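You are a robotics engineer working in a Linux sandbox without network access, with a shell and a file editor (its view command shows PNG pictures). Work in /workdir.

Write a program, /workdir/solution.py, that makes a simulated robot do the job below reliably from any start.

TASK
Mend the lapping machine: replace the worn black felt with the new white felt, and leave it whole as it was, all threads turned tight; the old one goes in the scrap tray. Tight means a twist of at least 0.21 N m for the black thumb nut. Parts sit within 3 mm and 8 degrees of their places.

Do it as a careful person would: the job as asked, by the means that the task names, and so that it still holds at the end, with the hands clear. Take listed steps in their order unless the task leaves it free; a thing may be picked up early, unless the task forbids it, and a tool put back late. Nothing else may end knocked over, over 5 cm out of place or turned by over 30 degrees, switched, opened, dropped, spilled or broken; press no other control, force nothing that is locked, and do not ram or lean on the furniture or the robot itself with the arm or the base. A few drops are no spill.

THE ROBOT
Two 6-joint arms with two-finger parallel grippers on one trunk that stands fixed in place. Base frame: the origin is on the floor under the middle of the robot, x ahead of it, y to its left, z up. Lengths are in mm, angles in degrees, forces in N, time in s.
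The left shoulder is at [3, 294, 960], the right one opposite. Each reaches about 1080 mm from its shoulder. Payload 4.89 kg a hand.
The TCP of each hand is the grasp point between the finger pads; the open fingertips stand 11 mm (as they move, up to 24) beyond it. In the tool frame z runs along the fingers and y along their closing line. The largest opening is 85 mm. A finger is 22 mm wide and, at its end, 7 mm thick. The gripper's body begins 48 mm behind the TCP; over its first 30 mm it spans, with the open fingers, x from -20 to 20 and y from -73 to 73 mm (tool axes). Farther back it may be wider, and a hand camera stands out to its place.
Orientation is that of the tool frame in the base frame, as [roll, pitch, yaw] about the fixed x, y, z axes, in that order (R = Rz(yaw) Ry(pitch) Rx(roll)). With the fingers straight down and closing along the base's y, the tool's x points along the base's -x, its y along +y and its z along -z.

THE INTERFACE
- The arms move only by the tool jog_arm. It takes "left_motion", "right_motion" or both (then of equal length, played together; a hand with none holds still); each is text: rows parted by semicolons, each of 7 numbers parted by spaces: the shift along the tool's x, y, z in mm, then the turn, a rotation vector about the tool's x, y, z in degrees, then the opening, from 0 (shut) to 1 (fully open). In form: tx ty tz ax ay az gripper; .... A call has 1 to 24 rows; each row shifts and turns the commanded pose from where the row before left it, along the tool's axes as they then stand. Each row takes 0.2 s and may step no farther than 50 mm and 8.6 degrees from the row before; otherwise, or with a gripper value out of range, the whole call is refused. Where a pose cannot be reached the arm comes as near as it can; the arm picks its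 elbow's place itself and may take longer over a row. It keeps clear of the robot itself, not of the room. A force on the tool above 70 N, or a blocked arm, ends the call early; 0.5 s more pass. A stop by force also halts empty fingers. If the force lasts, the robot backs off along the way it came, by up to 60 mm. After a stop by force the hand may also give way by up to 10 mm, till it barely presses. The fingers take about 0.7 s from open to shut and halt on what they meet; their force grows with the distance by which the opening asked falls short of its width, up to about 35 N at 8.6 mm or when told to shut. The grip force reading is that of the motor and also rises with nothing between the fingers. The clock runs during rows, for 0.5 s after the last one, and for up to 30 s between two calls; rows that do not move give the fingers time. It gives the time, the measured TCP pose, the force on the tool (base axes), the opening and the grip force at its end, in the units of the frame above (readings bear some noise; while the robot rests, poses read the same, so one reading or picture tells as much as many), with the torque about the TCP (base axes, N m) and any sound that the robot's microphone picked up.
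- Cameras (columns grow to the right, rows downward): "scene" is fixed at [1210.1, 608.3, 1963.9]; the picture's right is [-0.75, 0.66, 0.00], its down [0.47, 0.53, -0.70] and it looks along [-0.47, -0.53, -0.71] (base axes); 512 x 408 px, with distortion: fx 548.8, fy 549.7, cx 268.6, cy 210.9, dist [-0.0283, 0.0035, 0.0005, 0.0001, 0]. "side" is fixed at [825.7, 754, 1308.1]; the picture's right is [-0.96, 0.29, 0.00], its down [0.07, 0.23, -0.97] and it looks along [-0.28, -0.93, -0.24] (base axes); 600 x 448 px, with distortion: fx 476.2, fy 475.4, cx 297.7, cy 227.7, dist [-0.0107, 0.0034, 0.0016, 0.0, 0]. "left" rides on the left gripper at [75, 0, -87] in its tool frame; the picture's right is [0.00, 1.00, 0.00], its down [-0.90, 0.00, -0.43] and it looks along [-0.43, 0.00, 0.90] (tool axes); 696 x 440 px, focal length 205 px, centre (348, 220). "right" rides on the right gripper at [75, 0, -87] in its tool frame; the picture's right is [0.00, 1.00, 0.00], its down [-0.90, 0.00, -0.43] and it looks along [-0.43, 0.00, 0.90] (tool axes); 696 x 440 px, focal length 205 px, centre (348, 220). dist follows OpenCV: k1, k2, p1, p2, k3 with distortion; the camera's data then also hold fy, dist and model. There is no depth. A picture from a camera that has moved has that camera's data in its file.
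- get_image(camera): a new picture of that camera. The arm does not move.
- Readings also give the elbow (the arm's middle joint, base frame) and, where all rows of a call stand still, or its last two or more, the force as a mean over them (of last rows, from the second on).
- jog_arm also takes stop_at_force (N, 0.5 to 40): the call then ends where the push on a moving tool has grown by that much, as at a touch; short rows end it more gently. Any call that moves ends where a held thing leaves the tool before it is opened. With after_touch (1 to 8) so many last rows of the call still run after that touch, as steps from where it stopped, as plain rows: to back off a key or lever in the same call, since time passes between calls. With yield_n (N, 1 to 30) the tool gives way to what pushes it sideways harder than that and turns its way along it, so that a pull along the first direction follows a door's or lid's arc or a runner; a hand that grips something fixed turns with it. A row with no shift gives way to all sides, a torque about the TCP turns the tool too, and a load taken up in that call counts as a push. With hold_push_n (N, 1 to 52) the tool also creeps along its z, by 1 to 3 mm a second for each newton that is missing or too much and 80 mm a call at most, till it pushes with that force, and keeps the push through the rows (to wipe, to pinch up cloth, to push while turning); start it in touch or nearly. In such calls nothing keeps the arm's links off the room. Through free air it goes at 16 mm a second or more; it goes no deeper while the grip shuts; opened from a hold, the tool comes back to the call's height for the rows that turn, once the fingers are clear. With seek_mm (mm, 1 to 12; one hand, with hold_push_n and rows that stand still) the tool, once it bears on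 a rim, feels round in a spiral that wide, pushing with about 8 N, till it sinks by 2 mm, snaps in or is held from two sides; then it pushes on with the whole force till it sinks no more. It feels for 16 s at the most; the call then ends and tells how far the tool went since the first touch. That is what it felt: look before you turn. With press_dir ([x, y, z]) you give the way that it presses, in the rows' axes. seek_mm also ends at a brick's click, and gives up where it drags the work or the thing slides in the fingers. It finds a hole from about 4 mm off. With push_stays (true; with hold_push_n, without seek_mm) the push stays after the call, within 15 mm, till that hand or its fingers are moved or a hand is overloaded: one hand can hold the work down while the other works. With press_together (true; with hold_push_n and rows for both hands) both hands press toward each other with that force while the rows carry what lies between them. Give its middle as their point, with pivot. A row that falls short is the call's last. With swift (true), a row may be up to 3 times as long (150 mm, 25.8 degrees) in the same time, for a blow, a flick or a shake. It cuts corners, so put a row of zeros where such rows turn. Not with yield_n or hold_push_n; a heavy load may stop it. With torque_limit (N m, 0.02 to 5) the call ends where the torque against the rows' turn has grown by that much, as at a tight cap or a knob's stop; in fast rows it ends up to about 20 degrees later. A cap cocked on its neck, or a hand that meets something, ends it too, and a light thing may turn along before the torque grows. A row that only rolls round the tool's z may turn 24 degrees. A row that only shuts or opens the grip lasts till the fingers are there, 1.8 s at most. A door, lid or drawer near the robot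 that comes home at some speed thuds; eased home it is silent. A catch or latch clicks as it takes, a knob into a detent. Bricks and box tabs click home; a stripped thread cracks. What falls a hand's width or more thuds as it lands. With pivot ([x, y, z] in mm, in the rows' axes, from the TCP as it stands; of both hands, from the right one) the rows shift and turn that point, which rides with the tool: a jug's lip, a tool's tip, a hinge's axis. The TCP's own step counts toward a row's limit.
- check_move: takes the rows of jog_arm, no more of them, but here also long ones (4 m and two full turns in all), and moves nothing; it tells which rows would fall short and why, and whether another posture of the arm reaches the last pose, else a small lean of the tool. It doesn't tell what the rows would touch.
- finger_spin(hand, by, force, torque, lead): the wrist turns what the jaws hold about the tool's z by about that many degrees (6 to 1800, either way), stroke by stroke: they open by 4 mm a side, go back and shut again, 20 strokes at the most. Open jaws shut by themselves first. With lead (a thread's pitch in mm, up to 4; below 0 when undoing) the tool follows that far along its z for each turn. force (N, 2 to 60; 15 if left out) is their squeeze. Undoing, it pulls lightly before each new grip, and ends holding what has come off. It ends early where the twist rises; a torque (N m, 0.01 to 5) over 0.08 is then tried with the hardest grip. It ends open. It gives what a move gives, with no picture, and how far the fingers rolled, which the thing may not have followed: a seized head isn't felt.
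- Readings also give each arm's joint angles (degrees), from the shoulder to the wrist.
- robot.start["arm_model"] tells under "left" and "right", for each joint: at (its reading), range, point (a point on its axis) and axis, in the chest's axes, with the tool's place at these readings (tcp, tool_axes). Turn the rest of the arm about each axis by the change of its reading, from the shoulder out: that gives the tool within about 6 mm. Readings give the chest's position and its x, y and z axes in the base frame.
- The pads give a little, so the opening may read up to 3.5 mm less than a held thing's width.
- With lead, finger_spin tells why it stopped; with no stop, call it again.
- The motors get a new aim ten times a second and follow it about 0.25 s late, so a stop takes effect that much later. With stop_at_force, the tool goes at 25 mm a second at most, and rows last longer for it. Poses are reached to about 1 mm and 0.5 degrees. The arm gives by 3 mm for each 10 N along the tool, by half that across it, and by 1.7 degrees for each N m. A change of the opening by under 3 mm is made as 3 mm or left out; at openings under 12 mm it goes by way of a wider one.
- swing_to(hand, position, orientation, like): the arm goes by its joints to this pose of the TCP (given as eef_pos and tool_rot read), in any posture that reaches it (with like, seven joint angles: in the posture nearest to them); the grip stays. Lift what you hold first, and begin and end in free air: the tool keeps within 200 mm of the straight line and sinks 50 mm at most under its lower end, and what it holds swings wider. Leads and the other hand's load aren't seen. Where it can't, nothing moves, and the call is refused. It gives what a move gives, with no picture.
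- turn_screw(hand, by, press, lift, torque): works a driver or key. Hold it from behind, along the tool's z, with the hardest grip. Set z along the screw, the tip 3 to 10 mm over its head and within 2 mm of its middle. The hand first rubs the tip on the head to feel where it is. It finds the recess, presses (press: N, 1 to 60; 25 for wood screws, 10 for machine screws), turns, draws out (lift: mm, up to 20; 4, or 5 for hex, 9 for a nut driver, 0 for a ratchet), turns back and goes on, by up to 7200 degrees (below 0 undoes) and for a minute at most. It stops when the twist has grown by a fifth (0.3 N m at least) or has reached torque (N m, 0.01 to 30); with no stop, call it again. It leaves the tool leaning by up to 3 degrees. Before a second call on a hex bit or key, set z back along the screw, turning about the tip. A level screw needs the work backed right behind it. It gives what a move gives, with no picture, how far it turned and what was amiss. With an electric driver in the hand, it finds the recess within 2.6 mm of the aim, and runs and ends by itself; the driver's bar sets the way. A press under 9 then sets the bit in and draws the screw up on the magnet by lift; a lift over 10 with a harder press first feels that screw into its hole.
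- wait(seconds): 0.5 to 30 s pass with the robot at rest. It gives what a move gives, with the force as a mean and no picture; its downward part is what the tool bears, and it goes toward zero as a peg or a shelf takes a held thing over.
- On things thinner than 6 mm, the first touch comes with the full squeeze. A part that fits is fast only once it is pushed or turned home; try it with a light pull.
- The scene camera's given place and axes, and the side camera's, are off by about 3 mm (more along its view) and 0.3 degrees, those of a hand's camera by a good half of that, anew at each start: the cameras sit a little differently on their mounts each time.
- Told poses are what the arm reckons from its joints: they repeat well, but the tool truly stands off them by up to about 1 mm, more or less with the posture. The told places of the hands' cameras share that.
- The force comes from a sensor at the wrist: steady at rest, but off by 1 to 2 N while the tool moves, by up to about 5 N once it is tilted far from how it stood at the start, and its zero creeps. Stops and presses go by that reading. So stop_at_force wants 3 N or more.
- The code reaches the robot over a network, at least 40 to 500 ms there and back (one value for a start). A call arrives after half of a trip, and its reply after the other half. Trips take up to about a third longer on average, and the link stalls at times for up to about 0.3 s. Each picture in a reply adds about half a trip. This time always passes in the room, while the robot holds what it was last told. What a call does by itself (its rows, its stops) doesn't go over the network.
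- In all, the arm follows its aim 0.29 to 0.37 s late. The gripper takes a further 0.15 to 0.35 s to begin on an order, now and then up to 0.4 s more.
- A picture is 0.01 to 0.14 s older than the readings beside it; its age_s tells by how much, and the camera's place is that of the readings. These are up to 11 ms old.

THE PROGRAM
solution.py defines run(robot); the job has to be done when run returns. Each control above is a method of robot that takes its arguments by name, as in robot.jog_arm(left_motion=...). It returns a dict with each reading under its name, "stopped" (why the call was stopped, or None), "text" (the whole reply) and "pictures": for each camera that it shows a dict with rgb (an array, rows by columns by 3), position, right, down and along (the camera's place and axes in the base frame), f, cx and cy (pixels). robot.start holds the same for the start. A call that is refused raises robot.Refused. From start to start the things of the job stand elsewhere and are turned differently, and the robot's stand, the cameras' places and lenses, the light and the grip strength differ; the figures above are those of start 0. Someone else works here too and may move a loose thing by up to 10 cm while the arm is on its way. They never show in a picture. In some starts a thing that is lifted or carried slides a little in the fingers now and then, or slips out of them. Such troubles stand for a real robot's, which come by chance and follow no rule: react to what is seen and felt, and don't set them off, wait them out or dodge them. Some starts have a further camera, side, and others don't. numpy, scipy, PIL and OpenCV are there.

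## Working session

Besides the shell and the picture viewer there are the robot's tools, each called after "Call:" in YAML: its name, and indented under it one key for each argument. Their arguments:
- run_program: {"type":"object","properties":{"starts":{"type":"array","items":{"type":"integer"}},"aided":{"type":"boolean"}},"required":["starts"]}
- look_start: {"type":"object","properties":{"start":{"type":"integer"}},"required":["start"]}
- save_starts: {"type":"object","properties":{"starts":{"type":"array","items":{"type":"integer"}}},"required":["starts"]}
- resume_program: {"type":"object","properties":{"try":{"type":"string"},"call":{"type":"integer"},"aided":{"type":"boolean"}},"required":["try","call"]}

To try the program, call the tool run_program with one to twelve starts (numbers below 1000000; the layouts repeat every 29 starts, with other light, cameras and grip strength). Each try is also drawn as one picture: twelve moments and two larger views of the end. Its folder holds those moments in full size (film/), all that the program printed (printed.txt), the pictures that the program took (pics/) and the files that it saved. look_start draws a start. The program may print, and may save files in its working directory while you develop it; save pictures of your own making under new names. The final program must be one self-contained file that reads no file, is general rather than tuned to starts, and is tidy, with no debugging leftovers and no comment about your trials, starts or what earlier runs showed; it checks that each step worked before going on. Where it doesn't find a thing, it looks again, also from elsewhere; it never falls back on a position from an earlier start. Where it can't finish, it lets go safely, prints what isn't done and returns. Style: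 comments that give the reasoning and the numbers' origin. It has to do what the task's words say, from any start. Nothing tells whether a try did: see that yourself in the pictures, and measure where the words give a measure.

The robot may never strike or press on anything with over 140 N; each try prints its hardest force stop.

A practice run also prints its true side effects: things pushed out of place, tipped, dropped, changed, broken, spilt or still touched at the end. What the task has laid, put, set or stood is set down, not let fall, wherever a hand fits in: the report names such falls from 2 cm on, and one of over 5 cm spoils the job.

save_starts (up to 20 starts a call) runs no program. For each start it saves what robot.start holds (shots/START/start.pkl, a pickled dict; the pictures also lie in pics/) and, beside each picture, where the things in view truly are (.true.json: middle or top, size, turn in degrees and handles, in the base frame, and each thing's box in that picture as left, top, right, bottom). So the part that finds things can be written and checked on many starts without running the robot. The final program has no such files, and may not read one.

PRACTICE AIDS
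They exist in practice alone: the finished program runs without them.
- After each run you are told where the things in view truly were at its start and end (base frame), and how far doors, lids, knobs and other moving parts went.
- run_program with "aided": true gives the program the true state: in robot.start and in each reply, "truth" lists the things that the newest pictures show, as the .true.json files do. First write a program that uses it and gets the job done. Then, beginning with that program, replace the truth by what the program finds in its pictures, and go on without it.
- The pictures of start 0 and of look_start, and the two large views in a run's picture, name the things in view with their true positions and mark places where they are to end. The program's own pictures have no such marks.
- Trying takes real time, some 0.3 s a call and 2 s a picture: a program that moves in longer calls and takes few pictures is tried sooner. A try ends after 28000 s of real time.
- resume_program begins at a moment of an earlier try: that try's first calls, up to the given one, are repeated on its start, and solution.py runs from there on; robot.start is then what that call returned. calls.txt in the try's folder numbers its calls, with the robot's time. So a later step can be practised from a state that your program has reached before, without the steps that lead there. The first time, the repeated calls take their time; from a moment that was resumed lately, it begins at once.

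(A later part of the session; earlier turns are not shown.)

```bash
cd /workdir && cat src/a_head.py src/b_vision.py
```

```text
"""Change the felt of the lapping machine.

From the top down the spindle carries a snap-on cap, a thumb nut, a flange, a mop, a spacer and
the worn felt. The right hand takes them off one by one, parks them on the table, lays the worn
felt in the scrap tray and builds the stack up again on the new felt. The left hand keeps aside.

Things are found by fitting their outlines to the hand camera's pictures, and the last stretch to
each is felt. A step that fails raises Trouble; the hand then looks round and tries it again.

Lengths are in mm, angles in degrees, forces in N and torques in N m, all in the base frame
unless said otherwise. The place of a round part is the middle of its underside.
"""
from collections import namedtuple
from dataclasses import dataclass, replace

import cv2
import numpy as np
from scipy.optimize import least_squares
from scipy.spatial.transform import Rotation

UP = np.array([0.0, 0.0, 1.0])

# Sizes of the bench and the machine, as measured with the hand camera and by touch.
TABLE = 940.0
HOUSING_SIDE, HOUSING_TOP = 125.0, TABLE + 62
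SPINDLE_TOP = TABLE + 164
BORE = 10.0  # of all the loose discs; the spindle is 8 mm thick
TRAY_SIDE, TRAY_WALL, TRAY_FLOOR, TRAY_RIM = 110.0, 5.0, TABLE + 4, TABLE + 24

# Weights of red, green and blue by which a thing may stand out from what lies round it.
RED, YELLOW, NOT_TEAL = (1, -1, 0), (0.6, 0.4, -1), (1, -0.7, 0)
DARK, LIGHT, NOT_RED = (-0.33, -0.33, -0.33), (0.33, 0.33, 0.33), (-0.8, 0, 0)


@dataclass(frozen=True)
class Part:
    name: str
    diameter: float
    height: float
    seat: float  # height of the underside when the part is in its place on the machine
    colour: str
    contrasts: tuple
    shoulders: tuple = (0.5, 0.5)  # by so much the full diameter ends short of the underside and the top

    @property
    def radius(self):
        return self.diameter / 2

    def rest(self, axis):
        """How high its middle is over the ground when it stands or lies with that axis."""
        return self.height / 2 if abs(axis[2]) > 0.5 else self.radius


PLATE = Part("steel plate", 108.6, 2, HOUSING_TOP, "bare", (NOT_TEAL,))
OLD_FELT = Part("worn black felt", 58, 14, TABLE + 82, "dark", (DARK, NOT_RED))
NEW_FELT = Part("white felt", 58, 14, TABLE + 82, "white", (LIGHT, DARK))
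SPACER = Part("brass spacer", 24, 16, TABLE + 96, "yellow", (YELLOW, NOT_RED))
MOP = Part("yellow cotton mop", 58, 14, TABLE + 112, "yellow", (YELLOW,))
FLANGE = Part("clamp flange", 36, 10, TABLE + 126, "grey", (LIGHT, DARK))
NUT = Part("black thumb nut", 30, 15, TABLE + 136, "glossy black", (DARK, NOT_RED), (5, 0.5))
CAP = Part("red spindle cap", 16, 17, TABLE + 156, "red", (RED,), (0.5, 3.5))
TUMBLERS = (CAP, NUT, FLANGE, SPACER)  # thick enough to stay on their sides when they have fallen


class Trouble(Exception):
    """A step has not worked; the message says what was seen or felt."""


def at(xy, z):
    return np.array([xy[0], xy[1], z], float)


def unit(v):
    return v / np.linalg.norm(v, axis=-1, keepdims=True)


def direction(angle):
    """Level unit vector(s) at that angle from the base's x."""
    a = np.radians(angle)
    return np.stack([np.cos(a), np.sin(a), np.zeros_like(a)], -1)


def lattice(*ranges):
    """All combinations of the given values, one to a row."""
    return np.stack(np.meshgrid(*ranges, indexing="ij"), -1).reshape(-1, len(ranges))


def span(half, step):
    n = int(round(half / step))
    return np.arange(-n, n + 1) * step


# The map of the bench: all that the right arm can reach, in cells of 2 mm.
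CELL = 2.0
MAP_CORNER = np.array([300.0, -560.0])
MAP_SHAPE = (440, 540)
MAP_XY = (MAP_CORNER + CELL * lattice(*map(np.arange, MAP_SHAPE))).reshape(*MAP_SHAPE, 2)


def cells(points):
    """Index of the map cells under the points."""
    index = np.rint((np.asarray(points)[..., :2] - MAP_CORNER) / CELL).astype(int)
    return np.clip(index[..., 0], 0, MAP_SHAPE[0] - 1), np.clip(index[..., 1], 0, MAP_SHAPE[1] - 1)


def map_plane(z):
    return np.dstack([MAP_XY, np.full(MAP_SHAPE, z)])


def round_kernel(radius):
    size = 2 * int(round(radius / CELL)) + 1
    return cv2.getStructuringElement(cv2.MORPH_ELLIPSE, (size, size))


def square_distance(xy, centre, yaw):
    """Half the side of the square about that centre, turned by yaw, on which the points lie."""
    offset = xy - centre
    return np.maximum(abs(offset @ direction(yaw)[:2]), abs(offset @ direction(yaw + 90)[:2]))


# ---------------------------------------------------------------------------------- seeing

# An outline that stands out by an eighth of the table's brightness all round scores 0.5. Near
# the expected place about half of that will do; the whole table has more chance likenesses.
LIKELY, SURE = 0.27, 0.42
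TRAY_SEEN = 0.6  # of 1 for a red square on bare table; shade and the fingers hide some of that


def best_of(finds):
    return max(finds, key=lambda find: find[-1])


class View:
    """A picture with its camera. Colours are scaled so that the table top is (1, 1, 1)."""

    def __init__(self, picture, mount=np.zeros(3)):
        self.picture = picture
        self.axes = np.array([picture[key] for key in ("right", "down", "along")], float)
        self.remount(mount)
        rgb = cv2.GaussianBlur(np.asarray(picture["rgb"], np.float32), (0, 0), 0.7)
        # The table is the one large light thing in view, so the brightest quarter is mostly table.
        pixels = rgb[::3, ::3].reshape(-1, 3)
        level = pixels.sum(1)
        light = pixels[level >= 0.7 * np.percentile(level, 95)]
        unclipped = light[light.max(1) < 250]
        tint = np.median(unit(unclipped if len(unclipped) > 500 else light), 0)
        white = tint * np.median(np.linalg.norm(light, axis=1))
        # Clipping all channels at the same level keeps glare from taking on a tint.
        self.image = np.minimum(rgb / white, 255 / white.max()).astype(np.float32)

    def remount(self, mount):
        """Correct the told place of the camera by a shift along its own axes."""
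        self.eye = np.asarray(self.picture["position"], float) + mount @ self.axes

    def project(self, points):
        camera = self.picture
        local = (points - self.eye) @ self.axes.T
        depth = np.maximum(local[..., 2], 1e-3)
        x, y = np.clip(local[..., 0] / depth, -3, 3), np.clip(local[..., 1] / depth, -3, 3)
        if "dist" in camera:
            k1, k2, p1, p2, k3 = camera["dist"]
            rr = np.minimum(x * x + y * y, 1.0)
            gain = 1 + rr * (k1 + rr * (k2 + rr * k3))
            x, y = (x * gain + 2 * p1 * x * y + p2 * (rr + 2 * x * x),
                    y * gain + 2 * p2 * x * y + p1 * (rr + 2 * y * y))
        pixel = np.stack([camera["f"] * x + camera["cx"],
                          camera.get("fy", camera["f"]) * y + camera["cy"]], -1)
        return np.where(local[..., 2:] > 1, pixel - 0.5, -100.0)  # cx and cy count from the pixels' edge

    def sample(self, pixels):
        """Colours at the pixels; NaN outside the picture."""
        flat = pixels.reshape(-1, 2).astype(np.float32)
        # cv2.remap wants a two-dimensional map with sides under 32767.
        grid = np.resize(flat, (len(flat) // 1024 + 1, 1024, 2))
        found = cv2.remap(self.image, grid, None, cv2.INTER_LINEAR, borderValue=(np.nan,) * 3)
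        return found.reshape(-1, 3)[:len(flat)].reshape(*pixels.shape[:-1], 3)

    def colours(self, points):
        return self.sample(self.project(points))

    def pixel_size(self, point):
        return np.linalg.norm(point - self.eye, axis=-1) / self.picture["f"]


def is_colour(rgb, name):
    """Which colours are of the named kind. The limits leave room for shade and colour casts."""
    r, g, b = np.moveaxis(rgb, -1, 0)
    level = (r + g + b) / 3
    if name == "red":
        return (r > 1.55 * g) & (r > 1.55 * b) & (r > 0.2) & (g < 1.4 * b + 0.03)
    if name == "yellow":
        return (g > 1.35 * b) & (r > 0.95 * g) & (r > 0.15)
    if name == "teal":
        return (g - r > 0.035 + 0.05 * level) & (abs(b - g) < 0.45 * (g - r) + 0.015)
    if name == "dark":
        return (level < 0.45) & (np.ptp(rgb, axis=-1) < 0.16)
    if name == "glossy black":  # it turns grey where it mirrors the lamp
        return (level < 0.75) & (np.ptp(rgb, axis=-1) < 0.09)
    if name == "bare":
        return (g - r < 0.03 + 0.05 * level) & (level > 0.12)
    tinted = np.maximum(abs(r - g), abs(b - g)) / (level + 0.05)
    if name == "grey":
        return (tinted < 0.22) & (level > 0.2)
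    if name == "white":  # the hand's own shadow takes up to half the light
        return (tinted < 0.25) & (level > 0.36)
    if name == "table":
        return (tinted < 0.1) & (level > 0.55)
    raise ValueError(name)


def rings(view, places, axis, radius, height, angle):
    """Points round upright parts, and the way round at each; angle 0 faces the camera."""
    toward = view.eye - places
    toward = unit(toward - (toward @ axis)[:, None] * axis)[:, None]
    across = np.cross(axis, toward)
    cos, sin = np.cos(np.radians(angle))[:, None], np.sin(np.radians(angle))[:, None]
    outward = cos * toward + sin * across
    points = places[:, None] + np.reshape(radius, (-1, 1)) * outward + np.reshape(height, (-1, 1)) * axis
    return points, cos * across - sin * toward


def edges(part):
    """A part's edges as rows of radius, height, angle, and the way that the edge runs.

    The way is 0 for an edge that runs round the part, and 1 or -1 for one that runs up or down.
    """
    def arc(radius, height, first, last, count):
        return [(radius, height, angle, 0) for angle in np.linspace(first, last, count)]

    if part is PLATE:  # the stack hides the far side
        return np.array(arc(part.radius, 0.5, -110, 110, 40))
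    foot, top = part.shoulders[0], part.height - part.shoulders[1]
    if part in (NEW_FELT, FLANGE):  # their sides hardly differ from the table
        return np.array(arc(part.radius, top, 0, 352, 45) + arc(BORE / 2, top, 0, 340, 18))
    rows = arc(part.radius, top, 100, 260, 20) + arc(part.radius, foot, -70, 70, 18)
    if part.height > part.radius:
        rows += [(part.radius, height, 85 * way, way)
                 for height in np.linspace(foot + 2.5, top - 2.5, 5) for way in (1, -1)]
    return np.array(rows)


def edge_strength(view, part, pixels, outward, level_off=0.12):
    """Mean of how much the part stands out across the pixels, from 0 to 1."""
    step = (view.sample(pixels - outward) - view.sample(pixels + outward)) @ np.float32(part.contrasts).T
    step = np.maximum(np.nan_to_num(step).max(-1), 0)
    # Levelling off keeps one strong edge from outweighing the rest of the outline.
    return (step / (step + level_off)).mean(1)


def edge_score(view, part, places, axis=UP, reach=1.0):
    """How well the picture's edges follow the part's, from 0 to 1, for each of the places."""
    radius, height, angle, way = edges(part).T
    points, along = rings(view, places, axis, radius, height, angle)
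    along = np.where(way[:, None] == 0, along, way[:, None] * axis)
    pixels = view.project(points)
    tangent = unit(view.project(points + 0.1 * along) - pixels + 1e-9)
    return edge_strength(view, part, pixels, reach * tangent[..., ::-1] * [-1, 1])


def colour_score(view, part, places, axis=UP):
    """Share of the part's top that has its colour, for each of the places."""
    angle = np.linspace(-110, 110, 12) if part is PLATE else np.arange(0.0, 360, 30)
    radius = 0.5 * part.radius if part is CAP else max(0.75 * part.radius, BORE / 2 + 3.5)
    face = view.colours(rings(view, places, axis, radius, part.height, angle)[0])
    share = is_colour(face, part.colour).mean(1)
    if part is PLATE:
        housing = view.colours(rings(view, places, axis, part.radius + 3.5, 0, angle)[0])
        share = share * is_colour(housing, "teal").mean(1)
    if part is SPACER:  # its polished top may glare white
        side = rings(view, places, axis, part.radius, part.height / 2, np.linspace(-50, 50, 6))[0]
        share = np.maximum(share, is_colour(view.colours(side), part.colour).mean(1))
    if part is NEW_FELT:  # only its dark bore tells it from the bare table
        bore = view.colours(places + part.height * axis).mean(-1)
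        share = share * (bore < 0.88 * np.median(face.mean(-1), 1))
    return share


def outline_score(view, part, middles, axis, level_off=0.12):
    """How well the outline of a part with that axis fits at each of the middles, which lie close together."""
    foot, top = part.shoulders
    profile = np.repeat([(foot, 0), (0, foot), (0, part.height - top), (top, part.height)], 36, 0)
    middle = middles.mean(0)
    surface = rings(view, middle[None], axis, part.radius - 0.3 - profile[:, 0],  # shade eats into the rim
                    profile[:, 1] - part.height / 2, np.tile(np.arange(0.0, 360, 10), 4))[0][0]
    hull = cv2.convexHull(np.float32(view.project(surface) - view.project(middle)))[:, 0]
    hull = np.vstack([hull, hull[:1]])
    length = np.r_[0, np.linalg.norm(np.diff(hull, axis=0), axis=1).cumsum()]
    knots = np.column_stack([np.interp(np.linspace(0, length[-1], 61), length, values) for values in hull.T])
    outline, outward = (knots[1:] + knots[:-1]) / 2, unit(np.diff(knots, axis=0))[:, ::-1] * [1, -1]
    pixels = view.project(middles)[:, None] + outline
    share = is_colour(view.sample(pixels - 0.3 * outline), part.colour).mean(1)
    return np.minimum(2 * share, 1) * edge_strength(view, part, pixels, outward, level_off)


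def refine(view, part, place, axis=UP, ways=np.eye(3)[:2], reach=2.0):
    """The place, within about reach along the two ways, at which the edges fit best."""
    for half, step in ((reach, reach / 5), (reach / 4, reach / 20)):
        trials = place + lattice(span(half, step), span(half, step)) @ ways
        score = edge_score(view, part, trials, axis)
        place = trials[score.argmax()]
    return place, score.max() * colour_score(view, part, place[None], axis)[0]


def rough_scores(view, part, places):
    """How well an upright part fits at each of many places, give or take a pixel."""
    # Two points, on the top and on the near side, rule out most places cheaply.
    out, colour = (part.radius + 4, "teal") if part is PLATE else (0.7 * part.radius, part.colour)
    probes = rings(view, places, UP, [out, part.radius], [part.height, part.height / 2], np.zeros(2))[0]
    likely = np.flatnonzero(is_colour(view.colours(probes), colour).any(1))
    scores = np.zeros(len(places))
    for first in range(0, len(likely), 4000):
        chunk = likely[first:first + 4000]
        share = colour_score(view, part, places[chunk])
        chunk, share = chunk[share > 0.45], share[share > 0.45]
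        if len(chunk):
            scores[chunk] = share * edge_score(view, part, places[chunk], reach=1.5)
    return scores


def lying_scores(view, part, places):
    """How well the part fits on its side, turned any way, at each of many places."""
    middles = places + part.radius * UP
    probes = middles[:, None] + 0.5 * part.radius * direction(np.array([0, 120, 240]))
    likely = is_colour(view.colours(probes), part.colour).any(1)
    tiles = (places[:, :2] // 30) @ [1, 1000]  # within 30 mm the outline hardly changes
    scores = np.zeros(len(places))
    for tile in np.unique(tiles[likely]):
        near = likely & (tiles == tile)
        scores[near] = np.max([outline_score(view, part, middles[near], axis)
                               for axis in direction(np.arange(0, 180, 22.5))], 0)
    return scores


def find_round(view, part, near, within):
    """Best place and score of an upright part, level with a point and within so far of it."""
    places = near + lattice(span(within, 1.5), span(within, 1.5), [0])
    scores = rough_scores(view, part, places)
    return refine(view, part, places[scores.argmax()]) if scores.any() else (near, 0.0)


def find_loose(views, part, ground, doubt):
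    """Best place and score of a part anywhere on the ground, a map of heights; doubt lowers the score.

    A chance likeness seldom holds from two sides, so the second best view gives the score.
    """
    places, maps = np.dstack([MAP_XY, ground]), []
    for view in views:
        near = np.linalg.norm(MAP_XY - view.eye[:2], axis=-1) < 330  # farther off, too much looks alike
        near &= np.isfinite(ground)
        scores = np.zeros(MAP_SHAPE, np.float32)
        scores[near] = rough_scores(view, part, places[near])
        if part in TUMBLERS and part is not FLANGE:  # on its rim, the flange looks much as it does upright
            near &= doubt < 0.2
            scores[near] = np.maximum(scores[near], lying_scores(view, part, places[near]))
        maps.append(scores)
    agreed = np.sort([cv2.dilate(scores, round_kernel(CELL)) for scores in maps], 0)[-2] - doubt
    merit = np.where(np.isfinite(ground), agreed + 0.1 * np.max(maps, 0), -np.inf)
    cell = np.unravel_index(merit.argmax(), MAP_SHAPE)
    return places[cell], agreed[cell]


def find_posture(views, part, near):
    """Place and axis of a part near a point that may have tumbled, from views all round it."""
    axes = [UP, *direction(np.arange(90.0, 270, 10))]  # where both ends are alike, the top faces the robot
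    if part.shoulders[0] != part.shoulders[1]:
        axes += [-axis for axis in axes]
    fits = []
    for axis in axes:
        place, rest = near, part.rest(axis)
        for half, step in ((18, 1.5), (1.5, 0.3)):
            places = place + lattice(span(half, step), span(half, step), [0])
            # Postures differ by a pixel or two only, so here the sharpest fit has to count for more.
            scores = np.mean([outline_score(view, part, places + rest * UP, axis, 0.4) for view in views], 0)
            place = places[scores.argmax()]
        fits.append((place, axis, scores.max()))
    place, axis, score = best_of(fits)
    # The grey flange stands out so little that the bar is low; but any dark corner is a bit like the nut.
    if score < (0.2 if part is NUT else 0.11):
        raise Trouble(f"the {part.name} is not where it seemed to be")
    if part is CAP and axis[2]:
        # Its ends hardly differ in outline, but the bore is a third as light as the rim round it.
        top = place + CAP.height * UP
        rim = top + 6 * direction(np.arange(0.0, 360, 30))
        shade = np.mean([view.colours(top).sum() / np.median(view.colours(rim).sum(1)) for view in views])
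        axis = -UP if shade < 0.6 else UP
    return place, axis


def housing_yaw(views, xy):
    """The turn of the square housing: its four corners show teal where its sides do not."""
    yaws = np.arange(0.0, 90, 2)
    angle, radius = lattice([45, 135, 225, 315], [68, 72, 76, 80]).T
    corners = at(xy, HOUSING_TOP - 2) + radius[:, None] * direction(yaws[:, None] + angle)
    votes = sum(is_colour(view.colours(corners), "teal").sum(1) for view in views)
    return np.degrees(np.angle(np.exp(4j * np.radians(yaws)) @ votes ** 2)) / 4


def find_tray(view):
    """Middle, turn and score of the red tray. Dark things such as the fingers count as unseen."""
    rim, foot = (view.colours(map_plane(z)) for z in (TRAY_RIM - 1, TABLE + 2))
    # Only within the tray's own square is it red both at the rim's height and at the table's.
    red = is_colour(rim, "red") & is_colour(foot, "red")
    other = (is_colour(rim, "white") | is_colour(foot, "white"))
    evidence = red.astype(np.float32) - other
    offsets = CELL * lattice(span(50, 1), span(50, 1)).reshape(101, 101, 2)
    best = (None, 0.0, 0.0)
    for yaw in np.arange(0.0, 90, 5):
        half = square_distance(offsets, 0, yaw)
        inside = half < TRAY_SIDE / 2 - 2
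        round_it = (half > TRAY_SIDE / 2) & (half < TRAY_SIDE / 2 + 14)
        pattern = inside / inside.sum() - 0.5 * round_it / round_it.sum()
        fit = cv2.filter2D(evidence, -1, pattern.astype(np.float32)) / 1.5
        index = np.unravel_index(fit.argmax(), fit.shape)
        if fit[index] > best[2]:
            best = (MAP_XY[index], yaw, float(fit[index]))
    return best


def bare_table(view):
    """Map of where this view shows bare table: the largest smooth patch of its colour."""
    plane = map_plane(TABLE)
    rgb = view.colours(plane)
    level = np.nan_to_num(rgb.mean(-1))
    smooth = cv2.morphologyEx(level, cv2.MORPH_GRADIENT, np.ones((3, 3), np.uint8)) < 0.12
    near = view.pixel_size(plane) < 2.5
    mask = (is_colour(rgb, "table") & smooth & near).astype(np.uint8)
    mask = cv2.morphologyEx(mask, cv2.MORPH_OPEN, round_kernel(6))
    count, labels, stats, _ = cv2.connectedComponentsWithStats(mask)
    if count < 2:
        return np.zeros(MAP_SHAPE, bool)
    return labels == 1 + stats[1:, cv2.CC_STAT_AREA].argmax()


def calibrate(views, guess):
    """The hand camera's true mount and the spindle's place, from views all round the spindle.

    An error of the mount turns with the wrist while the machine stays, so the two part cleanly.
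    The mount is also turned, but by under a pixel, and the shift makes up for that at the hand's
    working distance. Returns the shift, the place and the largest misfit in pixels.
    """
    marks = []
    for view in views:
        plate, score = find_round(view, PLATE, at(guess, PLATE.seat), 25)
        if score < LIKELY:
            continue
        for part in (PLATE, MOP, CAP):
            place, score = find_round(view, part, at(plate, part.seat), 6)
            if score > LIKELY:
                marks.append((view, part.seat + part.height / 2, view.project(place + part.height / 2 * UP)))
    if len(marks) < 6:
        return None, None, np.inf

    def misfit(q):
        rows = []
        for view, z, pixel in marks:
            view.remount(q[:3])
            rows.append(view.project(at(q[3:], z)) - pixel)
        # A mark is good to half a pixel, and the mount is told to be within about 1.5 mm.
        return np.concatenate([np.ravel(rows) / 0.5, q[:3] / 1.5])

    fit = least_squares(misfit, np.r_[np.zeros(3), guess[:2]], loss="soft_l1", x_scale=1.0)
    return fit.x[:3], fit.x[3:], 0.5 * abs(misfit(fit.x)[:-3]).max()
```

```bash
cd /workdir && cat src/c_plan.py src/d_hand.py
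```

```text
# -------------------------------------------------------------------------------- planning
# A pose is [x, y, z, yaw, tilt]. The fingers point down, tipped by tilt toward the direction
# yaw, and they close level, across that direction. The camera trails behind them.

# The right arm, from robot.start["arm_model"].
SHOULDER = np.array([60.0, -420.0, 960.0])
UPPER_ARM, FOREARM, SIDE_STEP, WRIST_STEP, WRIST_TO_TCP = 425.0, 392.0, 134.0, 100.0, 242.0
ROLL_LIMIT = 165.0  # the last joint ends at 175
# The force sensor does not feel these links, so they get 4 mm more than their measured radii.
LINK_RADII = [59.0] * 2 + [50.0] * 2 + [66.0] * 7  # of the wrist, its side step and the forearm

CAMERA = np.array([75.0, 0.0, -87.0])
# The hand behind its fingers as balls (x, y, z, radius) in the tool frame: body, camera, cable box.
HAND_BODY = [(0, 0, -88, 42), (0, 0, -125, 45), (0, 0, -170, 45), (0, 0, -210, 48),
             (*CAMERA, 24), (55, 0, -112, 20), (-48, 0, -90, 24), (-48, 0, -115, 24)]

# The tilts at which a part is held on the spindle. The felt sits so deep that an upright palm
# would meet the tip; the thin flange, the nut and the cap want upright fingers.
TILTS = {CAP: (0,), NUT: (0,), FLANGE: (0,), MOP: (0, 15, 30), SPACER: (0, 15, 30),
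         OLD_FELT: (30, 35, 40), NEW_FELT: (30, 35, 40)}
ANY_TILT = (0, 15, 30, 40)  # beyond that the camera comes down to the table
HOVER = 42.0  # so far over the table, fingers and load clear the tray and the other things on it
CLUTTER_TOP = TABLE + 28  # whatever is not seen to be bare table is taken to be this high

# A held part, its place in the tool frame, and the tilt at which it lies level.
Load = namedtuple("Load", "part offset tilt")


def raised(pose, by):
    return pose + np.multiply.outer(by, [0, 0, 1, 0, 0])


def tool_axes(pose):
    """Rows x, y, z of the tool frame."""
    ahead, left = direction(pose[..., 3]), direction(pose[..., 3] + 90)
    cos, sin = np.cos(np.radians(pose[..., 4:])), np.sin(np.radians(pose[..., 4:]))
    return np.stack([-cos * ahead - sin * UP, left, sin * ahead - cos * UP], -2)


def fingertips(opening):
    """How far the fingertips stand beyond the TCP; they swing forward as they shut."""
    return np.interp(opening, [16, 36, 58, 72, 85], [24.1, 22.8, 19.1, 15.5, 10.8])


def open_for(part):
    return part.diameter + 14  # 7 mm of play on either side


def grip_offset(part, tilt):
    """The part's place in the tool frame when it is held at that tilt."""
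    sin, cos = np.sin(np.radians(abs(tilt))), np.cos(np.radians(tilt))
    # The lowest corner of the fingers (11 mm off their middle) keeps just above the underside,
    # and tilted fingers reach a little past the middle so that the pads bear on the widest place.
    gap = {FLANGE: 1.5, SPACER: 3.0, CAP: 2.5}.get(part, 2.0)
    ahead, up = 10 * sin, gap + 11 * sin
    return np.array([np.sign(tilt) * (ahead * cos + up * sin), 0,
                     fingertips(part.diameter) + up * cos - ahead * sin])


def holding_pose(place, offset, yaw, tilt):
    """The pose(s) at which a thing that has this offset in the tool frame is at the place."""
    pose = np.zeros(np.shape(yaw) + (5,))
    pose[..., 3], pose[..., 4] = yaw, tilt
    pose[..., :3] = place - offset @ tool_axes(pose)
    return pose


def heading(point):
    """Direction of the right arm's plane when its wrist is over the point."""
    offset = point[..., :2] - SHOULDER[:2]
    aside = np.arcsin(np.minimum(SIDE_STEP / np.linalg.norm(offset, axis=-1), 1))
    return np.degrees(np.arctan2(offset[..., 1], offset[..., 0]) - aside)


def arm(pose):
    """Points along the wrist and forearm, and how far the pose is within reach (below 0: beyond)."""
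    along = tool_axes(pose)[..., 2, :]
    wrist = pose[..., :3] - WRIST_TO_TCP * along
    left = direction(heading(wrist) + 90)
    bend = wrist - WRIST_STEP * unit(np.cross(along, left))
    end = bend - SIDE_STEP * left
    stretch = np.linalg.norm(end - SHOULDER, axis=-1, keepdims=True)
    out = (end - SHOULDER) / stretch
    foot = (UPPER_ARM ** 2 - FOREARM ** 2 + stretch ** 2) / (2 * stretch)
    elbow = SHOULDER + foot * out + np.sqrt(np.maximum(UPPER_ARM ** 2 - foot ** 2, 0)) * np.cross(out, left)
    points = [wrist, bend, bend - 35 * left, bend - 70 * left]
    # The forearm lies 7 mm aside and ends 10 mm past its joint; its rear half stays off the bench.
    points += [end + 7 * left + back * unit(elbow - end) for back in range(-10, 210, 35)]
    slack = np.minimum(UPPER_ARM + FOREARM - 6 - stretch[..., 0],
                       ROLL_LIMIT - abs(heading(wrist) - pose[..., 3]))
    return np.stack(points, -2), slack


def balls(pose, opening):
    """Centres and radii of balls that fill the fingers, the hand, the wrist and the forearm."""
    tip, inner = fingertips(opening), opening / 2
    finger = [(x, inner + 3.5, tip - back, 5.0) for x in (-6, 6) for back in (5, 14, 23)]
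    finger += [(0, inner + 10, tip - 40, 15), (0, inner + 20, tip - 53, 16),
               (0, inner / 2 + 42, -58, 19), (0, 55, -82, 20)]
    hand = np.vstack([finger, np.multiply(finger, [1, -1, 1, 1]), HAND_BODY])
    links = arm(pose)[0]
    centres = pose[..., None, :3] + hand[:, :3] @ tool_axes(pose)
    return np.concatenate([centres, links], -2), np.r_[hand[:, 3], LINK_RADII]


def distance_map(mask):
    """How far each map cell lies inside the mask."""
    return CELL * cv2.distanceTransform(mask.astype(np.uint8), cv2.DIST_L2, 5)


class Bench:
    """What is known of the bench, and the choice of grips and paths that follows from it."""

    def __init__(self, spindle):
        self.spindle, self.housing_yaw = np.array(spindle[:2]), None
        self.tray, self.tray_yaw = None, 0.0
        self.places = {}  # of the parts on the spindle and on the table
        self.bare = np.zeros(MAP_SHAPE, bool)
        self.to_edge = self.to_clutter = None

    def on_spindle(self, part):
        return at(self.spindle, part.seat)

    def solids(self, xy):
        """For each known thing: itself, how far the points are beside it, and its top."""
        from_spindle = np.linalg.norm(xy - self.spindle, axis=-1)
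        if self.housing_yaw is None:
            yield "housing", from_spindle - HOUSING_SIDE / np.sqrt(2), HOUSING_TOP + 2
        else:
            yield ("housing", square_distance(xy, self.spindle, self.housing_yaw) - HOUSING_SIDE / 2,
                   HOUSING_TOP + 2)
        yield "spindle", from_spindle - BORE / 2, SPINDLE_TOP
        if self.tray is not None:
            wall = square_distance(xy, self.tray, self.tray_yaw) - (TRAY_SIDE - TRAY_WALL) / 2
            yield "tray", abs(wall) - TRAY_WALL / 2, TRAY_RIM
        for part, place in self.places.items():
            yield part, np.linalg.norm(xy - place[:2], axis=-1) - part.radius, place[2] + part.height

    def in_tray(self, xy):
        return square_distance(xy, self.tray, self.tray_yaw) < TRAY_SIDE / 2

    def ground(self, part):
        """Map of the height at which the loose part would stand; NaN where it has no room."""
        ground = np.where(self.in_tray(MAP_XY), TRAY_FLOOR, TABLE)
        for thing, beside, top in self.solids(MAP_XY):
            if thing == "housing":
                ground[beside < 0] = top
            if thing is not part:
                ground[(beside < part.radius - 4) & (top > ground)] = np.nan
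        return ground

    def map_table(self, views):
        """Note where the table is bare, and where there may be something else on it."""
        self.bare |= np.any([bare_table(view) for view in views], 0)
        if not self.bare.any():
            raise Trouble("no bare table was seen")
        known = self.bare | self.in_tray(MAP_XY)
        for _, beside, _ in self.solids(MAP_XY):
            known |= beside < 12  # with its shadow
        # Nearer to the robot than all the bare table there are only its trim and air.
        inward = MAP_XY[..., 0] - MAP_XY[self.bare][:, 0].min()
        self.to_edge = distance_map(known & (inward >= 0))
        self.to_clutter = distance_map(known | (inward < 16))

    def gaps(self, points, widths=0.0, skip=()):
        """How far level discs of those radii about the points are from the things on the bench."""
        solids = list(self.solids(points[..., :2]))
        if self.to_clutter is not None:
            solids.append(("clutter", self.to_clutter[cells(points)], CLUTTER_TOP))
        return np.min([np.hypot(np.maximum(beside - widths, 0), np.maximum(points[..., 2] - top, 0))
                       for thing, beside, top in solids if thing not in skip], 0)

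    def room(self, poses, opening, load=None, skip=()):
        """The least gap between the robot, with its load, and the things on the bench."""
        centres, radii = balls(poses, opening)
        room = (self.gaps(centres, skip=skip) - radii).min(-1)
        if load:
            place = poses[..., :3] + load.offset @ tool_axes(poses)
            room = np.minimum(room, self.gaps(place, load.part.radius, skip))
        return room

    def grips(self, part, places, offset, tilt, turns=None, skip=()):
        """The best pose for taking or leaving the part at each of the places, with its room and merit.

        turns: the yaws to choose from, counted from the arm's plane.
        """
        if turns is None:  # a tilted hand points away from the robot, or at most sideways
            turns = 180 * (tilt < 0) + span(150 if abs(tilt) < 20 else 100, 10 if len(places) > 1 else 3)
        turns = (np.asarray(turns) + 180) % 360 - 180
        poses = holding_pose(places[:, None], offset, heading(places)[:, None] + turns, tilt)
        above, skip = raised(poses, HOVER), (part, *skip)
        slack = np.minimum(arm(poses)[1], arm(above)[1])
        room = np.full(slack.shape, -np.inf)
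        room[slack > 0] = np.min([self.room(raised(poses[slack > 0], lift), open_for(part), skip=skip)
                                  for lift in (0, HOVER / 2)], 0)
        # From above, the camera has to see the part's near side past the machine.
        eye = above[..., :3] + CAMERA @ tool_axes(above)
        share = np.linspace(0.3, 0.7, 5)[:, None, None, None]
        hidden = (self.gaps(eye + share * (places[:, None] - eye), 0.6 * part.radius, skip) < 1).any(0)
        merit = np.minimum(room, 14) + 0.3 * np.minimum(slack, 15) - 0.02 * abs(turns) - 10 * hidden
        best = np.arange(len(places)), merit.argmax(1)
        return poses[best], room[best], merit[best]

    def spot(self, part, grips, keep_free=()):
        """The place on the bare table that best suits all the grips: the first one's pose, and the merit.

        A grip is an offset and a tilt, perhaps with its turns. keep_free: balls to stay out of.
        """
        xy = MAP_XY[::5, ::5].reshape(-1, 2)
        places = np.column_stack([xy, np.full(len(xy), TABLE)])
        edge = self.to_edge[cells(xy)] - part.radius
        apart = np.min([beside for thing, beside, _ in self.solids(xy) if thing is not part], 0)
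        for centre, radius in keep_free:
            if centre[2] - radius < TABLE + part.height:
                apart = np.minimum(apart, np.linalg.norm(xy - centre[:2], axis=1) - radius)
        apart = apart - part.radius
        # Well in from the edge, apart from other things, and no longer a carry than need be.
        worth = (0.3 * np.minimum(edge, 30) + 0.4 * np.minimum(apart, 20)
                 - 0.02 * np.linalg.norm(xy - self.spindle, axis=1))
        lean = min(abs(grip[1]) for grip in grips)
        slack = arm(raised(holding_pose(places, grip_offset(part, lean), heading(places), lean), HOVER))[1]
        fit = np.flatnonzero((edge > 4) & (apart > 5) & ~self.in_tray(xy) & (slack > -10))
        fit = fit[np.argsort(-worth[fit])[:250]]
        if not len(fit):
            return None, -np.inf
        poses, room, merit = zip(*(self.grips(part, places[fit], *grip) for grip in grips))
        merit = np.where(np.min(room, 0) > 3, np.min(merit, 0) + worth[fit] - 0.2 * lean, -np.inf)
        return poses[0][merit.argmax()], merit.max()

    def parking(self, part, offsets, keep_free):
        """A pose for leaving the part on the table, or None. offsets: one for each tilt to choose from."""
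        spots = []
        for tilt, offset in offsets.items():
            again = min(TILTS[part], key=lambda own: abs(own - tilt))  # it has to be taken up again
            grips = {tilt: offset} if again == tilt else {tilt: offset, again: grip_offset(part, again)}
            spots.append(self.spot(part, [(held, lean) for lean, held in grips.items()], keep_free))
        pose, merit = best_of(spots)
        return pose if merit > -np.inf else None

    def scrapping(self, offset, tilt):
        """The best pose for leaving the worn felt near the middle of the tray, and its merit."""
        shifts = lattice(span(12, 4), span(12, 4), [0])
        places = at(self.tray, TRAY_FLOOR) + shifts
        poses, room, merit = self.grips(OLD_FELT, places, offset, tilt, span(100, 5))
        merit = np.where(room > 0, merit - 0.3 * np.linalg.norm(shifts, axis=1) - 0.2 * tilt, -np.inf)
        return poses[merit.argmax()], merit.max()

    def taking(self, part, skip=()):
        """The best pose for taking a loose part, or None.

        Where its own tilts have no room any other will do, and as a last resort what is not bare
        table is taken to be flat, like a cloth: the hand goes down by feel in any case.
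        """
        place = self.places[part][None]
        for tilts, flat in ((TILTS[part], ()), (ANY_TILT, ()), (ANY_TILT, ("clutter",))):
            grips = {tilt: self.grips(part, place, grip_offset(part, tilt), tilt, skip=(*skip, *flat))
                     for tilt in tilts}
            merits = {tilt: merit[0] - 0.2 * tilt for tilt, (_, room, merit) in grips.items() if room[0] > 0}
            if merits:
                return grips[max(merits, key=merits.get)][0][0]
        return None

    def turning(self, part, axis):
        """How to bring a tumbled part a step nearer to upright: poses to take and to leave it, and the load.

        Taken at 45 degrees from one side and left at 45 degrees from the other, it makes a quarter
        turn, which brings the end on the hand's side to the top. Where there is no room for that,
        it is first carried to where there is.
        """
        place, lies = self.places[part][None], abs(axis[2]) < 0.5
        to_foot = np.degrees(np.arctan2(-axis[1], -axis[0])) - heading(place)
        # What is held, the tilts for taking and for leaving it, and the hand's yaw from its foot.
        plans = [(part, 45, -45, 0), (part, -45, 45, 180)]
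        plans += [(part, tilt, tilt, about) for tilt in ANY_TILT for about in (0, 180)]
        if lies:  # one that has rolled up against something can only be taken by its ends
            ends = replace(part, diameter=part.height, height=part.diameter)
            plans += [(ends, tilt, tilt, about) for tilt in ANY_TILT for about in (90, 270)]
        for held, tilt, then, about in plans:
            offset = grip_offset(held, tilt)
            turns = to_foot + about + span(6, 3) if lies else None  # the pads pull it into line
            take, room, _ = self.grips(held, place, offset, tilt, turns, skip=(part,))
            if room[0] < 3:
                continue
            if tilt == then:
                ways = [[(offset, tilt, [turn + about]), (grip_offset(part, 45), 45, [turn])]
                        for turn in span(75, 25)]
            else:
                up, up_then = (tool_axes(np.array([0, 0, 0, 0, lean])) @ UP for lean in (tilt, then))
                offset = offset + part.rest(axis) * up - (part.height / 2 if lies else part.radius) * up_then
                ways = [[(offset, then), (grip_offset(part, 0), 0)]]
            leave, merit = best_of(self.spot(part, grips) for grips in ways)
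            if merit > -np.inf:
                return take[0], leave, Load(held, offset, then)
        raise Trouble(f"the {part.name} has tumbled to where the hand cannot turn it")

    def route(self, start, goal, opening, load=None):
        """Poses to go through, in straight lines, that keep the robot in reach and off everything.

        Beginning with up, across and down, two corners are shaken about at random, ever more
        finely, and the cheapest path is kept each time.
        """
        def rate(corners):
            ends = [np.broadcast_to(pose, (len(corners), 1, 5)) for pose in (start, goal)]
            knots = np.concatenate([ends[0], corners, ends[1]], 1)
            legs = np.diff(knots, axis=1)
            length = np.linalg.norm(legs * [1, 1, 1, 1.2, 2], axis=-1, keepdims=True)
            poses = knots[:, :-1, None] + np.linspace(0, 1, 14)[:, None] * legs[:, :, None]
            room, slack = self.room(poses, opening, load), arm(poses)[1]
            trouble = (np.maximum(22 - room, 0) / 6) ** 2 + np.maximum(4 - slack, 0)
            if load and self.to_edge is not None:  # should it slip, it had better not land on the floor
                trouble = trouble + np.maximum(20 - self.to_edge[cells(poses)], 0) / 20
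            return (length * (1 + trouble)).sum((1, 2)), room.min((1, 2)), slack.min((1, 2))

        ends = np.array([start, goal])
        least_room = min(self.room(ends, opening, load).min() - 1.5, 5)
        least_slack = min(arm(ends)[1].min() - 2, 0)
        straight = start + np.outer([1 / 3, 2 / 3], goal - start)
        _, room, slack = rate(straight[None])
        if room[0] > min(self.room(ends, opening, load).min() - 1, 20) and slack[0] > least_slack:
            return [goal]
        random = np.random.default_rng(0)
        corners = raised(ends, ends[:, 2].max() - ends[:, 2])
        for spread in (90, 70, 50, 35, 25, 15, 8) * 3:
            trials = corners + spread * random.normal(size=(60, 2, 5)) * [1, 1, 0.7, 0.4, 0 if load else 0.1]
            trials[0] = corners
            trials[..., 2] = np.maximum(trials[..., 2], ends[:, 2].min())
            trials[..., 4] = np.clip(trials[..., 4], min(*ends[:, 4], 0), max(*ends[:, 4], 30))
            cost, room, slack = rate(trials)
            best = cost.argmin()
            corners = trials[best]
            if spread == 8 and room[best] > least_room and slack[best] > least_slack:
                return [*corners, goal]
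        raise Trouble("there is no clear way for the arm")


# ---------------------------------------------------------------------------------- moving

# A held part may slide either way. Farther down than this it is no longer between the pads, and
# farther up it could not be told from one that has gone too deep: the thinnest part is 10 mm.
SLIDE_UP, SLIDE_DOWN = 7.5, 10.0


class Hand:
    """One arm. jog_arm moves relative to the commanded pose, so that pose is kept track of here."""

    def __init__(self, robot, side):
        self.robot, self.side, self.reply = robot, side, robot.start
        self.opening = min(self.read("width"), 85.0)
        self.load = None
        self.mount = np.zeros(3)
        self.pose = np.zeros(5)
        self.rebase()

    def read(self, name):
        return np.array(self.reply[f"{self.side}_{name}"], float)

    def rebase(self):
        """Take the measured pose for the commanded one."""
        self.axes = Rotation.from_euler("xyz", self.read("tool_rot"), degrees=True).as_matrix().T
        yaw = np.degrees(np.arctan2(-self.axes[1, 0], self.axes[1, 1]))
        # The last joint tells how often the wrist has gone round.
        rough = self.read("joint angles")[0] - self.read("joint angles")[-1]
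        yaw = rough + (yaw - rough + 180) % 360 - 180
        self.pose = np.r_[self.read("eef_pos"), yaw, np.degrees(np.arcsin(self.axes[2] @ direction(yaw)))]

    @property
    def gap(self):
        """Between the fingers."""
        return self.load.part.diameter if self.load else self.opening

    @property
    def load_height(self):
        """Of the held part's underside, if it has not slid."""
        return self.read("eef_pos")[2] + self.load.offset @ self.axes[:, 2]

    def jog(self, poses, **options):
        """One call through the poses. Returns whether it ran to its end."""
        rows, position, axes = [], self.pose[:3], self.axes
        for pose in poses:
            turn = Rotation.from_matrix(axes @ tool_axes(pose).T).as_rotvec(degrees=True)
            rows.append([*axes @ (pose[:3] - position), *turn, self.opening / 85])
            position, axes = pose[:3], tool_axes(pose)
        text = "; ".join(" ".join(f"{value:.3f}" for value in row) for row in rows)
        self.reply = self.robot.jog_arm(**{f"{self.side}_motion": text}, **options)
        self.pose, self.axes = np.array(poses[-1]), axes
        astray = np.linalg.norm(self.read("eef_pos") - position) > 8
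        if self.reply["stopped"] or astray or "hold_push_n" in options:
            self.rebase()
        if self.load and not self.holds(self.load.part):
            part = self.load.part
            self.release()
            raise Trouble(f"the {part.name} has slipped out of the fingers")
        return not self.reply["stopped"] and not astray

    def line(self, goal, share, **options):
        poses = self.pose + np.outer(share, goal - self.pose)
        return all(self.jog(poses[first:first + 24], **options) for first in range(0, len(poses), 24))

    def move(self, goal):
        """Go straight to the pose through free air, easing in and out."""
        shift, turn = np.linalg.norm((goal - self.pose)[:3]), np.hypot(*(goal - self.pose)[3:])
        # The middle rows are 1.57 times the mean; a row may be 50 mm and 8.6 degrees.
        count = int(max(shift / 28, turn / 5.2, np.sqrt(shift) / 2.5)) + 1
        if not self.line(goal, (1 - np.cos(np.linspace(0, np.pi, count + 1)[1:])) / 2):
            raise Trouble(f"the arm did not get through ({self.reply['stopped'] or 'out of reach'})")
        # A little that is left over is half drift of the reckoning and half friction in the joints.
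        pose, axes = self.pose, self.axes
        self.rebase()
        if np.linalg.norm((self.pose - pose)[:3]) < 2 and abs(self.axes - axes).max() < 0.012:
            self.pose = (self.pose + pose) / 2
            self.axes = Rotation.from_matrix([self.axes, axes]).mean().as_matrix()

    def roll(self, by, rise=0.0, **options):
        """Turn the upright hand about its axis; such rows may be 24 degrees each."""
        share = np.linspace(0, 1, int(abs(by) / 23) + 2)[1:]
        return self.line(self.pose + [0, 0, rise, by, 0], share, **options)

    def feel(self, goal, step, force, expected=0.0):
        """Go up or down to the pose till a touch. Returns how far from it the hand has stopped.

        The force is noisy on the move, so a touch sooner than expected has to come twice.
        """
        short = np.inf
        for _ in range(5):
            count = int(np.linalg.norm((goal - self.pose)[:3]) / step) + 1
            if self.line(goal, np.linspace(0, 1, count + 1)[1:], stop_at_force=force):
                return 0.0
            # After a touch the commanded pose stays on the line of the rows.
            self.pose, self.axes = raised(goal, self.pose[2] - goal[2]), tool_axes(goal)
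            before, short = short, abs(self.pose[2] - goal[2])
            if short <= expected or before - short < 1:
                break
        return short

    def lift_load(self, height, step, force, expected=0.0):
        """Feel straight up or down till the held part's underside is at that height."""
        rise = height - self.load.offset @ self.axes[:, 2] - self.pose[2]
        return self.feel(raised(self.pose, rise), step, force, expected)

    def lower_load(self, height):
        """Lower the held part until it bears, which it should at that height: the last bit gently."""
        if self.load_height < height + 16 or not self.lift_load(height + SLIDE_DOWN + 2, 5, 7):
            self.lift_load(height - SLIDE_UP - 1.5, 2, 4.5, expected=SLIDE_UP + 3)

    def seek(self, force):
        """Feel round for the hole, pressing straight down, and push home."""
        self.jog([self.pose, self.pose], hold_push_n=force, seek_mm=5,
                 press_dir=[float(value) for value in self.axes @ -UP])

    def release(self):
        self.opening, self.load = open_for(self.load.part), None
        self.jog([self.pose])

    def shut_on(self, part, tilt):
        """Shut the fingers; they have to meet something of the part's size."""
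        self.opening = 0.0
        self.jog([self.pose])
        self.load = Load(part, grip_offset(part, tilt), tilt)
        if not self.holds(part):
            self.release()
            raise Trouble(f"the fingers missed the {part.name}")

    def holds(self, part):
        # The pads give, so the opening may read up to 3.5 mm too little.
        return -3.5 < self.read("width") - part.diameter < 2

    def look(self):
        return View(self.robot.get_image(camera=self.side)["pictures"][self.side], self.mount)
```

```bash
cd /workdir && sed -n 1,260p src/e_job.py
```

```text
# --------------------------------------------------------------------------------- the job

STACK = (CAP, NUT, FLANGE, MOP, SPACER)  # what sits on the felt, from the top down
OVER_TIP = SPINDLE_TOP + 18  # a carried part's underside; it may hang lower if it has slid
LOOKOUT_HEIGHT = SPINDLE_TOP + 50

PITCH, TURNS = 1.25, 6  # of the M8 thread
THREAD_START = NUT.seat + TURNS * PITCH  # the nut's underside when it lies loose on the thread
STROKE = 320.0  # what the wrist can turn in one go
LEAD = PITCH * STROKE / 360
TIGHT = 0.31  # half as much again as the 0.21 asked for, which covers the sensor's error


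class Job:
    def __init__(self, robot):
        self.robot = robot
        self.hand = Hand(robot, "right")
        self.bench = None
        self.mounted = {*STACK, OLD_FELT}  # the parts on the spindle
        self.spots = {}  # the hand's poses for parking the parts of the stack
        self.misses = []  # parts, and places where they were taken to be when something went wrong
        self.nut_height = NUT.seat  # of its underside, while it is on the spindle
        self.steps = [(part, self.park) for part in STACK] + [(OLD_FELT, self.scrap)]
        self.steps += [(part, self.fit) for part in (NEW_FELT, *STACK[::-1])]

    # ---- getting about

    def travel(self, goal):
        hand = self.hand
        for pose in self.bench.route(hand.pose, goal, hand.gap, hand.load):
            hand.move(pose)

    def lookout(self, xy, aside, nearer, turn):
        """A pose high over a point, swung aside about the shoulder, drawn nearer to it, and turned."""
        x, y = xy - SHOULDER[:2]
        distance = min(np.hypot(x, y), 790) - nearer  # at this height the arm reaches no farther
        point = at(SHOULDER + distance * direction(np.degrees(np.arctan2(y, x)) + aside), LOOKOUT_HEIGHT)
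        return np.r_[point, heading(point) + turn, 0]

    def close_views(self, place):
        """Views of a place from three sides, each from as low as there is room."""
        hand, views = self.hand, []
        hand.opening = 85.0
        for turn in (-120, 0, 120):
            poses = raised(self.lookout(place[:2], 0, 0, turn), np.arange(-150.0, 1, 10))
            free = self.bench.room(poses, hand.gap) > 12
            self.travel(poses[free.argmax() if free.any() else -1])
            views.append(hand.look())
        return views

    def lookouts(self, about=None):
        """Poses from which the hand camera overlooks the bench: first over a point, if one is given."""
        stands = [(about, 0, 0, turn) for turn in (0, -120, 120) if about is not None]
        stands += [(self.bench.spindle, *stand) for stand in (
            (12, 0, 0), (25, 0, 0), (0, 0, -120), (0, 0, 120), (-4, 80, 0), (38, 0, 0), (20, 130, 0))]
        return [self.lookout(*stand) for stand in stands]

    def spindle_pose(self, offset, tilt, underside, turn=0.0):
        """The pose that puts a thing with this offset in the tool frame on the spindle's axis."""
        place = at(self.bench.spindle, underside)
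        return holding_pose(place, offset, heading(place) + turn, tilt)

    def go_over_spindle(self, offset, tilt):
        for _ in range(3):
            self.travel(self.spindle_pose(offset, tilt, OVER_TIP))
            if self.check_machine(self.hand.look()):
                return
        raise Trouble("the machine does not stay in its place")

    def back_off(self):
        """Rise straight up, out from between the things or off the spindle, leaving what is on it."""
        hand = self.hand
        if hand.load and hand.load.part in self.mounted:
            hand.release()
        beside = np.linalg.norm(hand.pose[:2] - self.bench.spindle)
        # The TCP is about 26 mm over a load's underside.
        height = 26 + (OVER_TIP if beside < 25 else TABLE + HOVER)
        if hand.pose[2] < height:
            hand.feel(raised(hand.pose, height - hand.pose[2]), 5, 12)

    # ---- finding things

    def find_machine(self):
        """Find the machine from afar, then measure it from above. Returns the views from there."""
        def glances():
            yield [View(picture) for picture in self.robot.start["pictures"].values()]
            for y in (-250, 0, 200):
                self.hand.move(np.array([560, y, 1280, 0, 0]))
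                yield [self.hand.look(), View(self.robot.get_image(camera="scene")["pictures"]["scene"])]

        middle = at(MAP_XY.mean((0, 1)), PLATE.seat)
        for views in glances():
            place, score = best_of(find_round(view, PLATE, middle, 480) for view in views)
            if score > LIKELY:
                self.bench = Bench(place)
                self.move_machine(place[:2])
                self.travel(self.lookout(place[:2], 0, 0, 0))
                place, score = find_round(self.hand.look(), PLATE, place, 130)
                if score > LIKELY and (views := self.measure_machine(place[:2])):
                    return views
        raise Trouble("the machine was not found")

    def measure_machine(self, guess):
        """Measure the machine's place and the hand camera's mount. Returns the views, or None."""
        hand, views = self.hand, []
        self.move_machine(guess)
        hand.move(self.spindle_pose(np.zeros(3), 0, CAP.seat + CAP.height + 27))
        for turn in (120, -240, 120):
            hand.roll(turn)
            hand.jog([hand.pose])  # a picture is a little older than its readings
            views.append(hand.look())
        mount, spindle, misfit = calibrate(views, guess)
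        if misfit > 3:
            return None
        hand.mount = mount
        for view in views:
            view.remount(mount)
        self.move_machine(spindle)
        self.bench.housing_yaw = housing_yaw(views, spindle)
        return views

    def move_machine(self, spindle):
        self.bench.spindle = np.array(spindle)
        self.bench.places.update({part: self.bench.on_spindle(part) for part in self.mounted})

    def check_machine(self, view):
        """Whether the machine stands where it stood; if not, note its new place."""
        seen, score = find_round(view, PLATE, self.bench.on_spindle(PLATE), 130)
        if score > SURE and np.linalg.norm(seen[:2] - self.bench.spindle) > 5:
            self.move_machine(seen[:2])
            self.bench.housing_yaw = housing_yaw([view], seen[:2])
            self.spots = {}
            return False
        return True

    def search(self, views, part, least):
        """Note where the part is, if two of the views show it with at least that score."""
        bench = self.bench
        if part is self.steps[0][0]:  # the part in hand may have dropped down the spindle
            place = at(bench.spindle, self.nut_height if part is NUT else part.seat)
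            if sorted(find_round(view, part, place, 1.5)[1] for view in views)[-2] > LIKELY:
                self.mounted.add(part)
                bench.places[part] = place
                return True
        ground, doubt = bench.ground(part), np.zeros(MAP_SHAPE)
        if bench.to_edge is not None:  # likenesses abound on other things
            doubt += 0.2 * ((bench.to_edge == 0) | (ground > TABLE))
        for missed, place in self.misses:
            doubt += 0.15 * (missed is part) * (np.linalg.norm(MAP_XY - place[:2], axis=-1) < 25)
        place, score = find_loose(views, part, ground, doubt)
        if score > least:
            bench.places[part] = place
        return score > least

    def survey(self, lost, about=None, views=()):
        """Look the bench over until the tray and all loose parts are seen, and map the bare table."""
        bench, views, tray = self.bench, list(views), (None, 0.0, 0.0)
        unseen = set(bench.places) - self.mounted - {lost, OLD_FELT}
        for count, pose in enumerate(self.lookouts(about), 1):
            self.travel(pose)
            view = self.hand.look()
            views.append(view)
            self.check_machine(view)
            unseen = {part for part in unseen if find_round(view, part, bench.places[part], 6)[1] < SURE}
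            tray = best_of([tray, find_tray(view)])
            if tray[-1] > TRAY_SEEN:
                bench.tray, bench.tray_yaw = tray[:2]
                if count > 1 and not unseen and (not lost or self.search(views, lost, SURE)):
                    break
        else:
            if bench.tray is None:
                raise Trouble("the scrap tray was not found")
            for part in unseen:
                self.search(views, part, SURE)
            if lost and not self.search(views, lost, LIKELY):
                raise Trouble(f"the {lost.name} was not found")
        bench.map_table(views)
        self.spots = {}

    def plan_parking(self, first):
        """Choose places for a part and all that follow it off the spindle, none in another's way."""
        bench, load = self.bench, self.hand.load
        known, keep_free = dict(bench.places), []
        if NEW_FELT not in self.mounted and first is not NEW_FELT:
            grip = bench.taking(NEW_FELT, skip=self.mounted)
            keep_free += [] if grip is None else zip(*balls(grip, open_for(NEW_FELT)))
        following = [part for part, put in self.steps if put == self.park]
        # An upright hand reaches less far, so the parts that need it choose first.
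        for part in sorted({first, *following}, key=lambda part: (len(TILTS[part]), -part.diameter)):
            if load and load.part is part:
                offsets = {load.tilt: load.offset}
            else:
                offsets = {tilt: grip_offset(part, tilt) for tilt in TILTS[part]}
            pose = bench.parking(part, offsets, keep_free)
            if pose is not None:
                self.spots[part] = pose
                bench.places[part] = pose[:3] + offsets[pose[4]] @ tool_axes(pose)
                keep_free += zip(*balls(pose, open_for(part)))
        bench.places = known
        if first not in self.spots:
            raise Trouble(f"there is no room on the table for the {first.name}")

    # ---- taking parts

    def grip(self, part, pose):
        """Go down to the pose by feel and shut the fingers on the part."""
        if self.hand.feel(pose, 5, 5) > 1:
            raise Trouble(f"the fingers met something above the {part.name}")
        self.hand.shut_on(part, pose[4])

    def pick(self, part):
        """Take a loose part that stands upright."""
        hand, bench = self.hand, self.bench
        hand.opening = open_for(part)
        for _ in range(4):
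            expected, pose = bench.places[part], bench.taking(part)
            if pose is None:
                raise Trouble(f"the {part.name} lies where the hand cannot get at it")
            self.travel(raised(pose, HOVER))
            seen, score = find_round(hand.look(), part, expected, 12)
            if score < LIKELY:
                raise Trouble(f"the {part.name} is not where it was")
            bench.places[part] = seen
            if np.linalg.norm(seen - expected) < 5:
                break
        pose[:3] += seen - expected
        self.grip(part, pose)
        del bench.places[part]
        hand.move(raised(pose, HOVER))

    def stand_up(self, part):
        """Look how a loose part lies, and if it has tumbled, turn it till it is upright."""
        hand, bench = self.hand, self.bench
        for _ in range(7):
            near = bench.places[part]
            bench.places[part], axis = find_posture(self.close_views(near), part, near)
            if axis[2] > 0.5:
                return
            take, leave, load = bench.turning(part, axis)
            hand.opening = open_for(load.part)
            self.travel(raised(take, HOVER))
            self.grip(load.part, take)
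            bench.places[part] = leave[:3] + load.offset @ tool_axes(leave)
            try:
                hand.move(raised(take, HOVER))
                hand.load = load
                self.travel(raised(leave, HOVER))
            finally:  # held like this, it is of no use for anything else
                self.let_go()
        raise Trouble(f"the {part.name} does not stay upright")

    def take_off(self, part):
        """Take the topmost part off the spindle."""
        tilt = TILTS[part][0]
        if (part, self.park) in self.steps:
            if part not in self.spots:
                self.plan_parking(part)
            tilt = self.spots[part][4]
```

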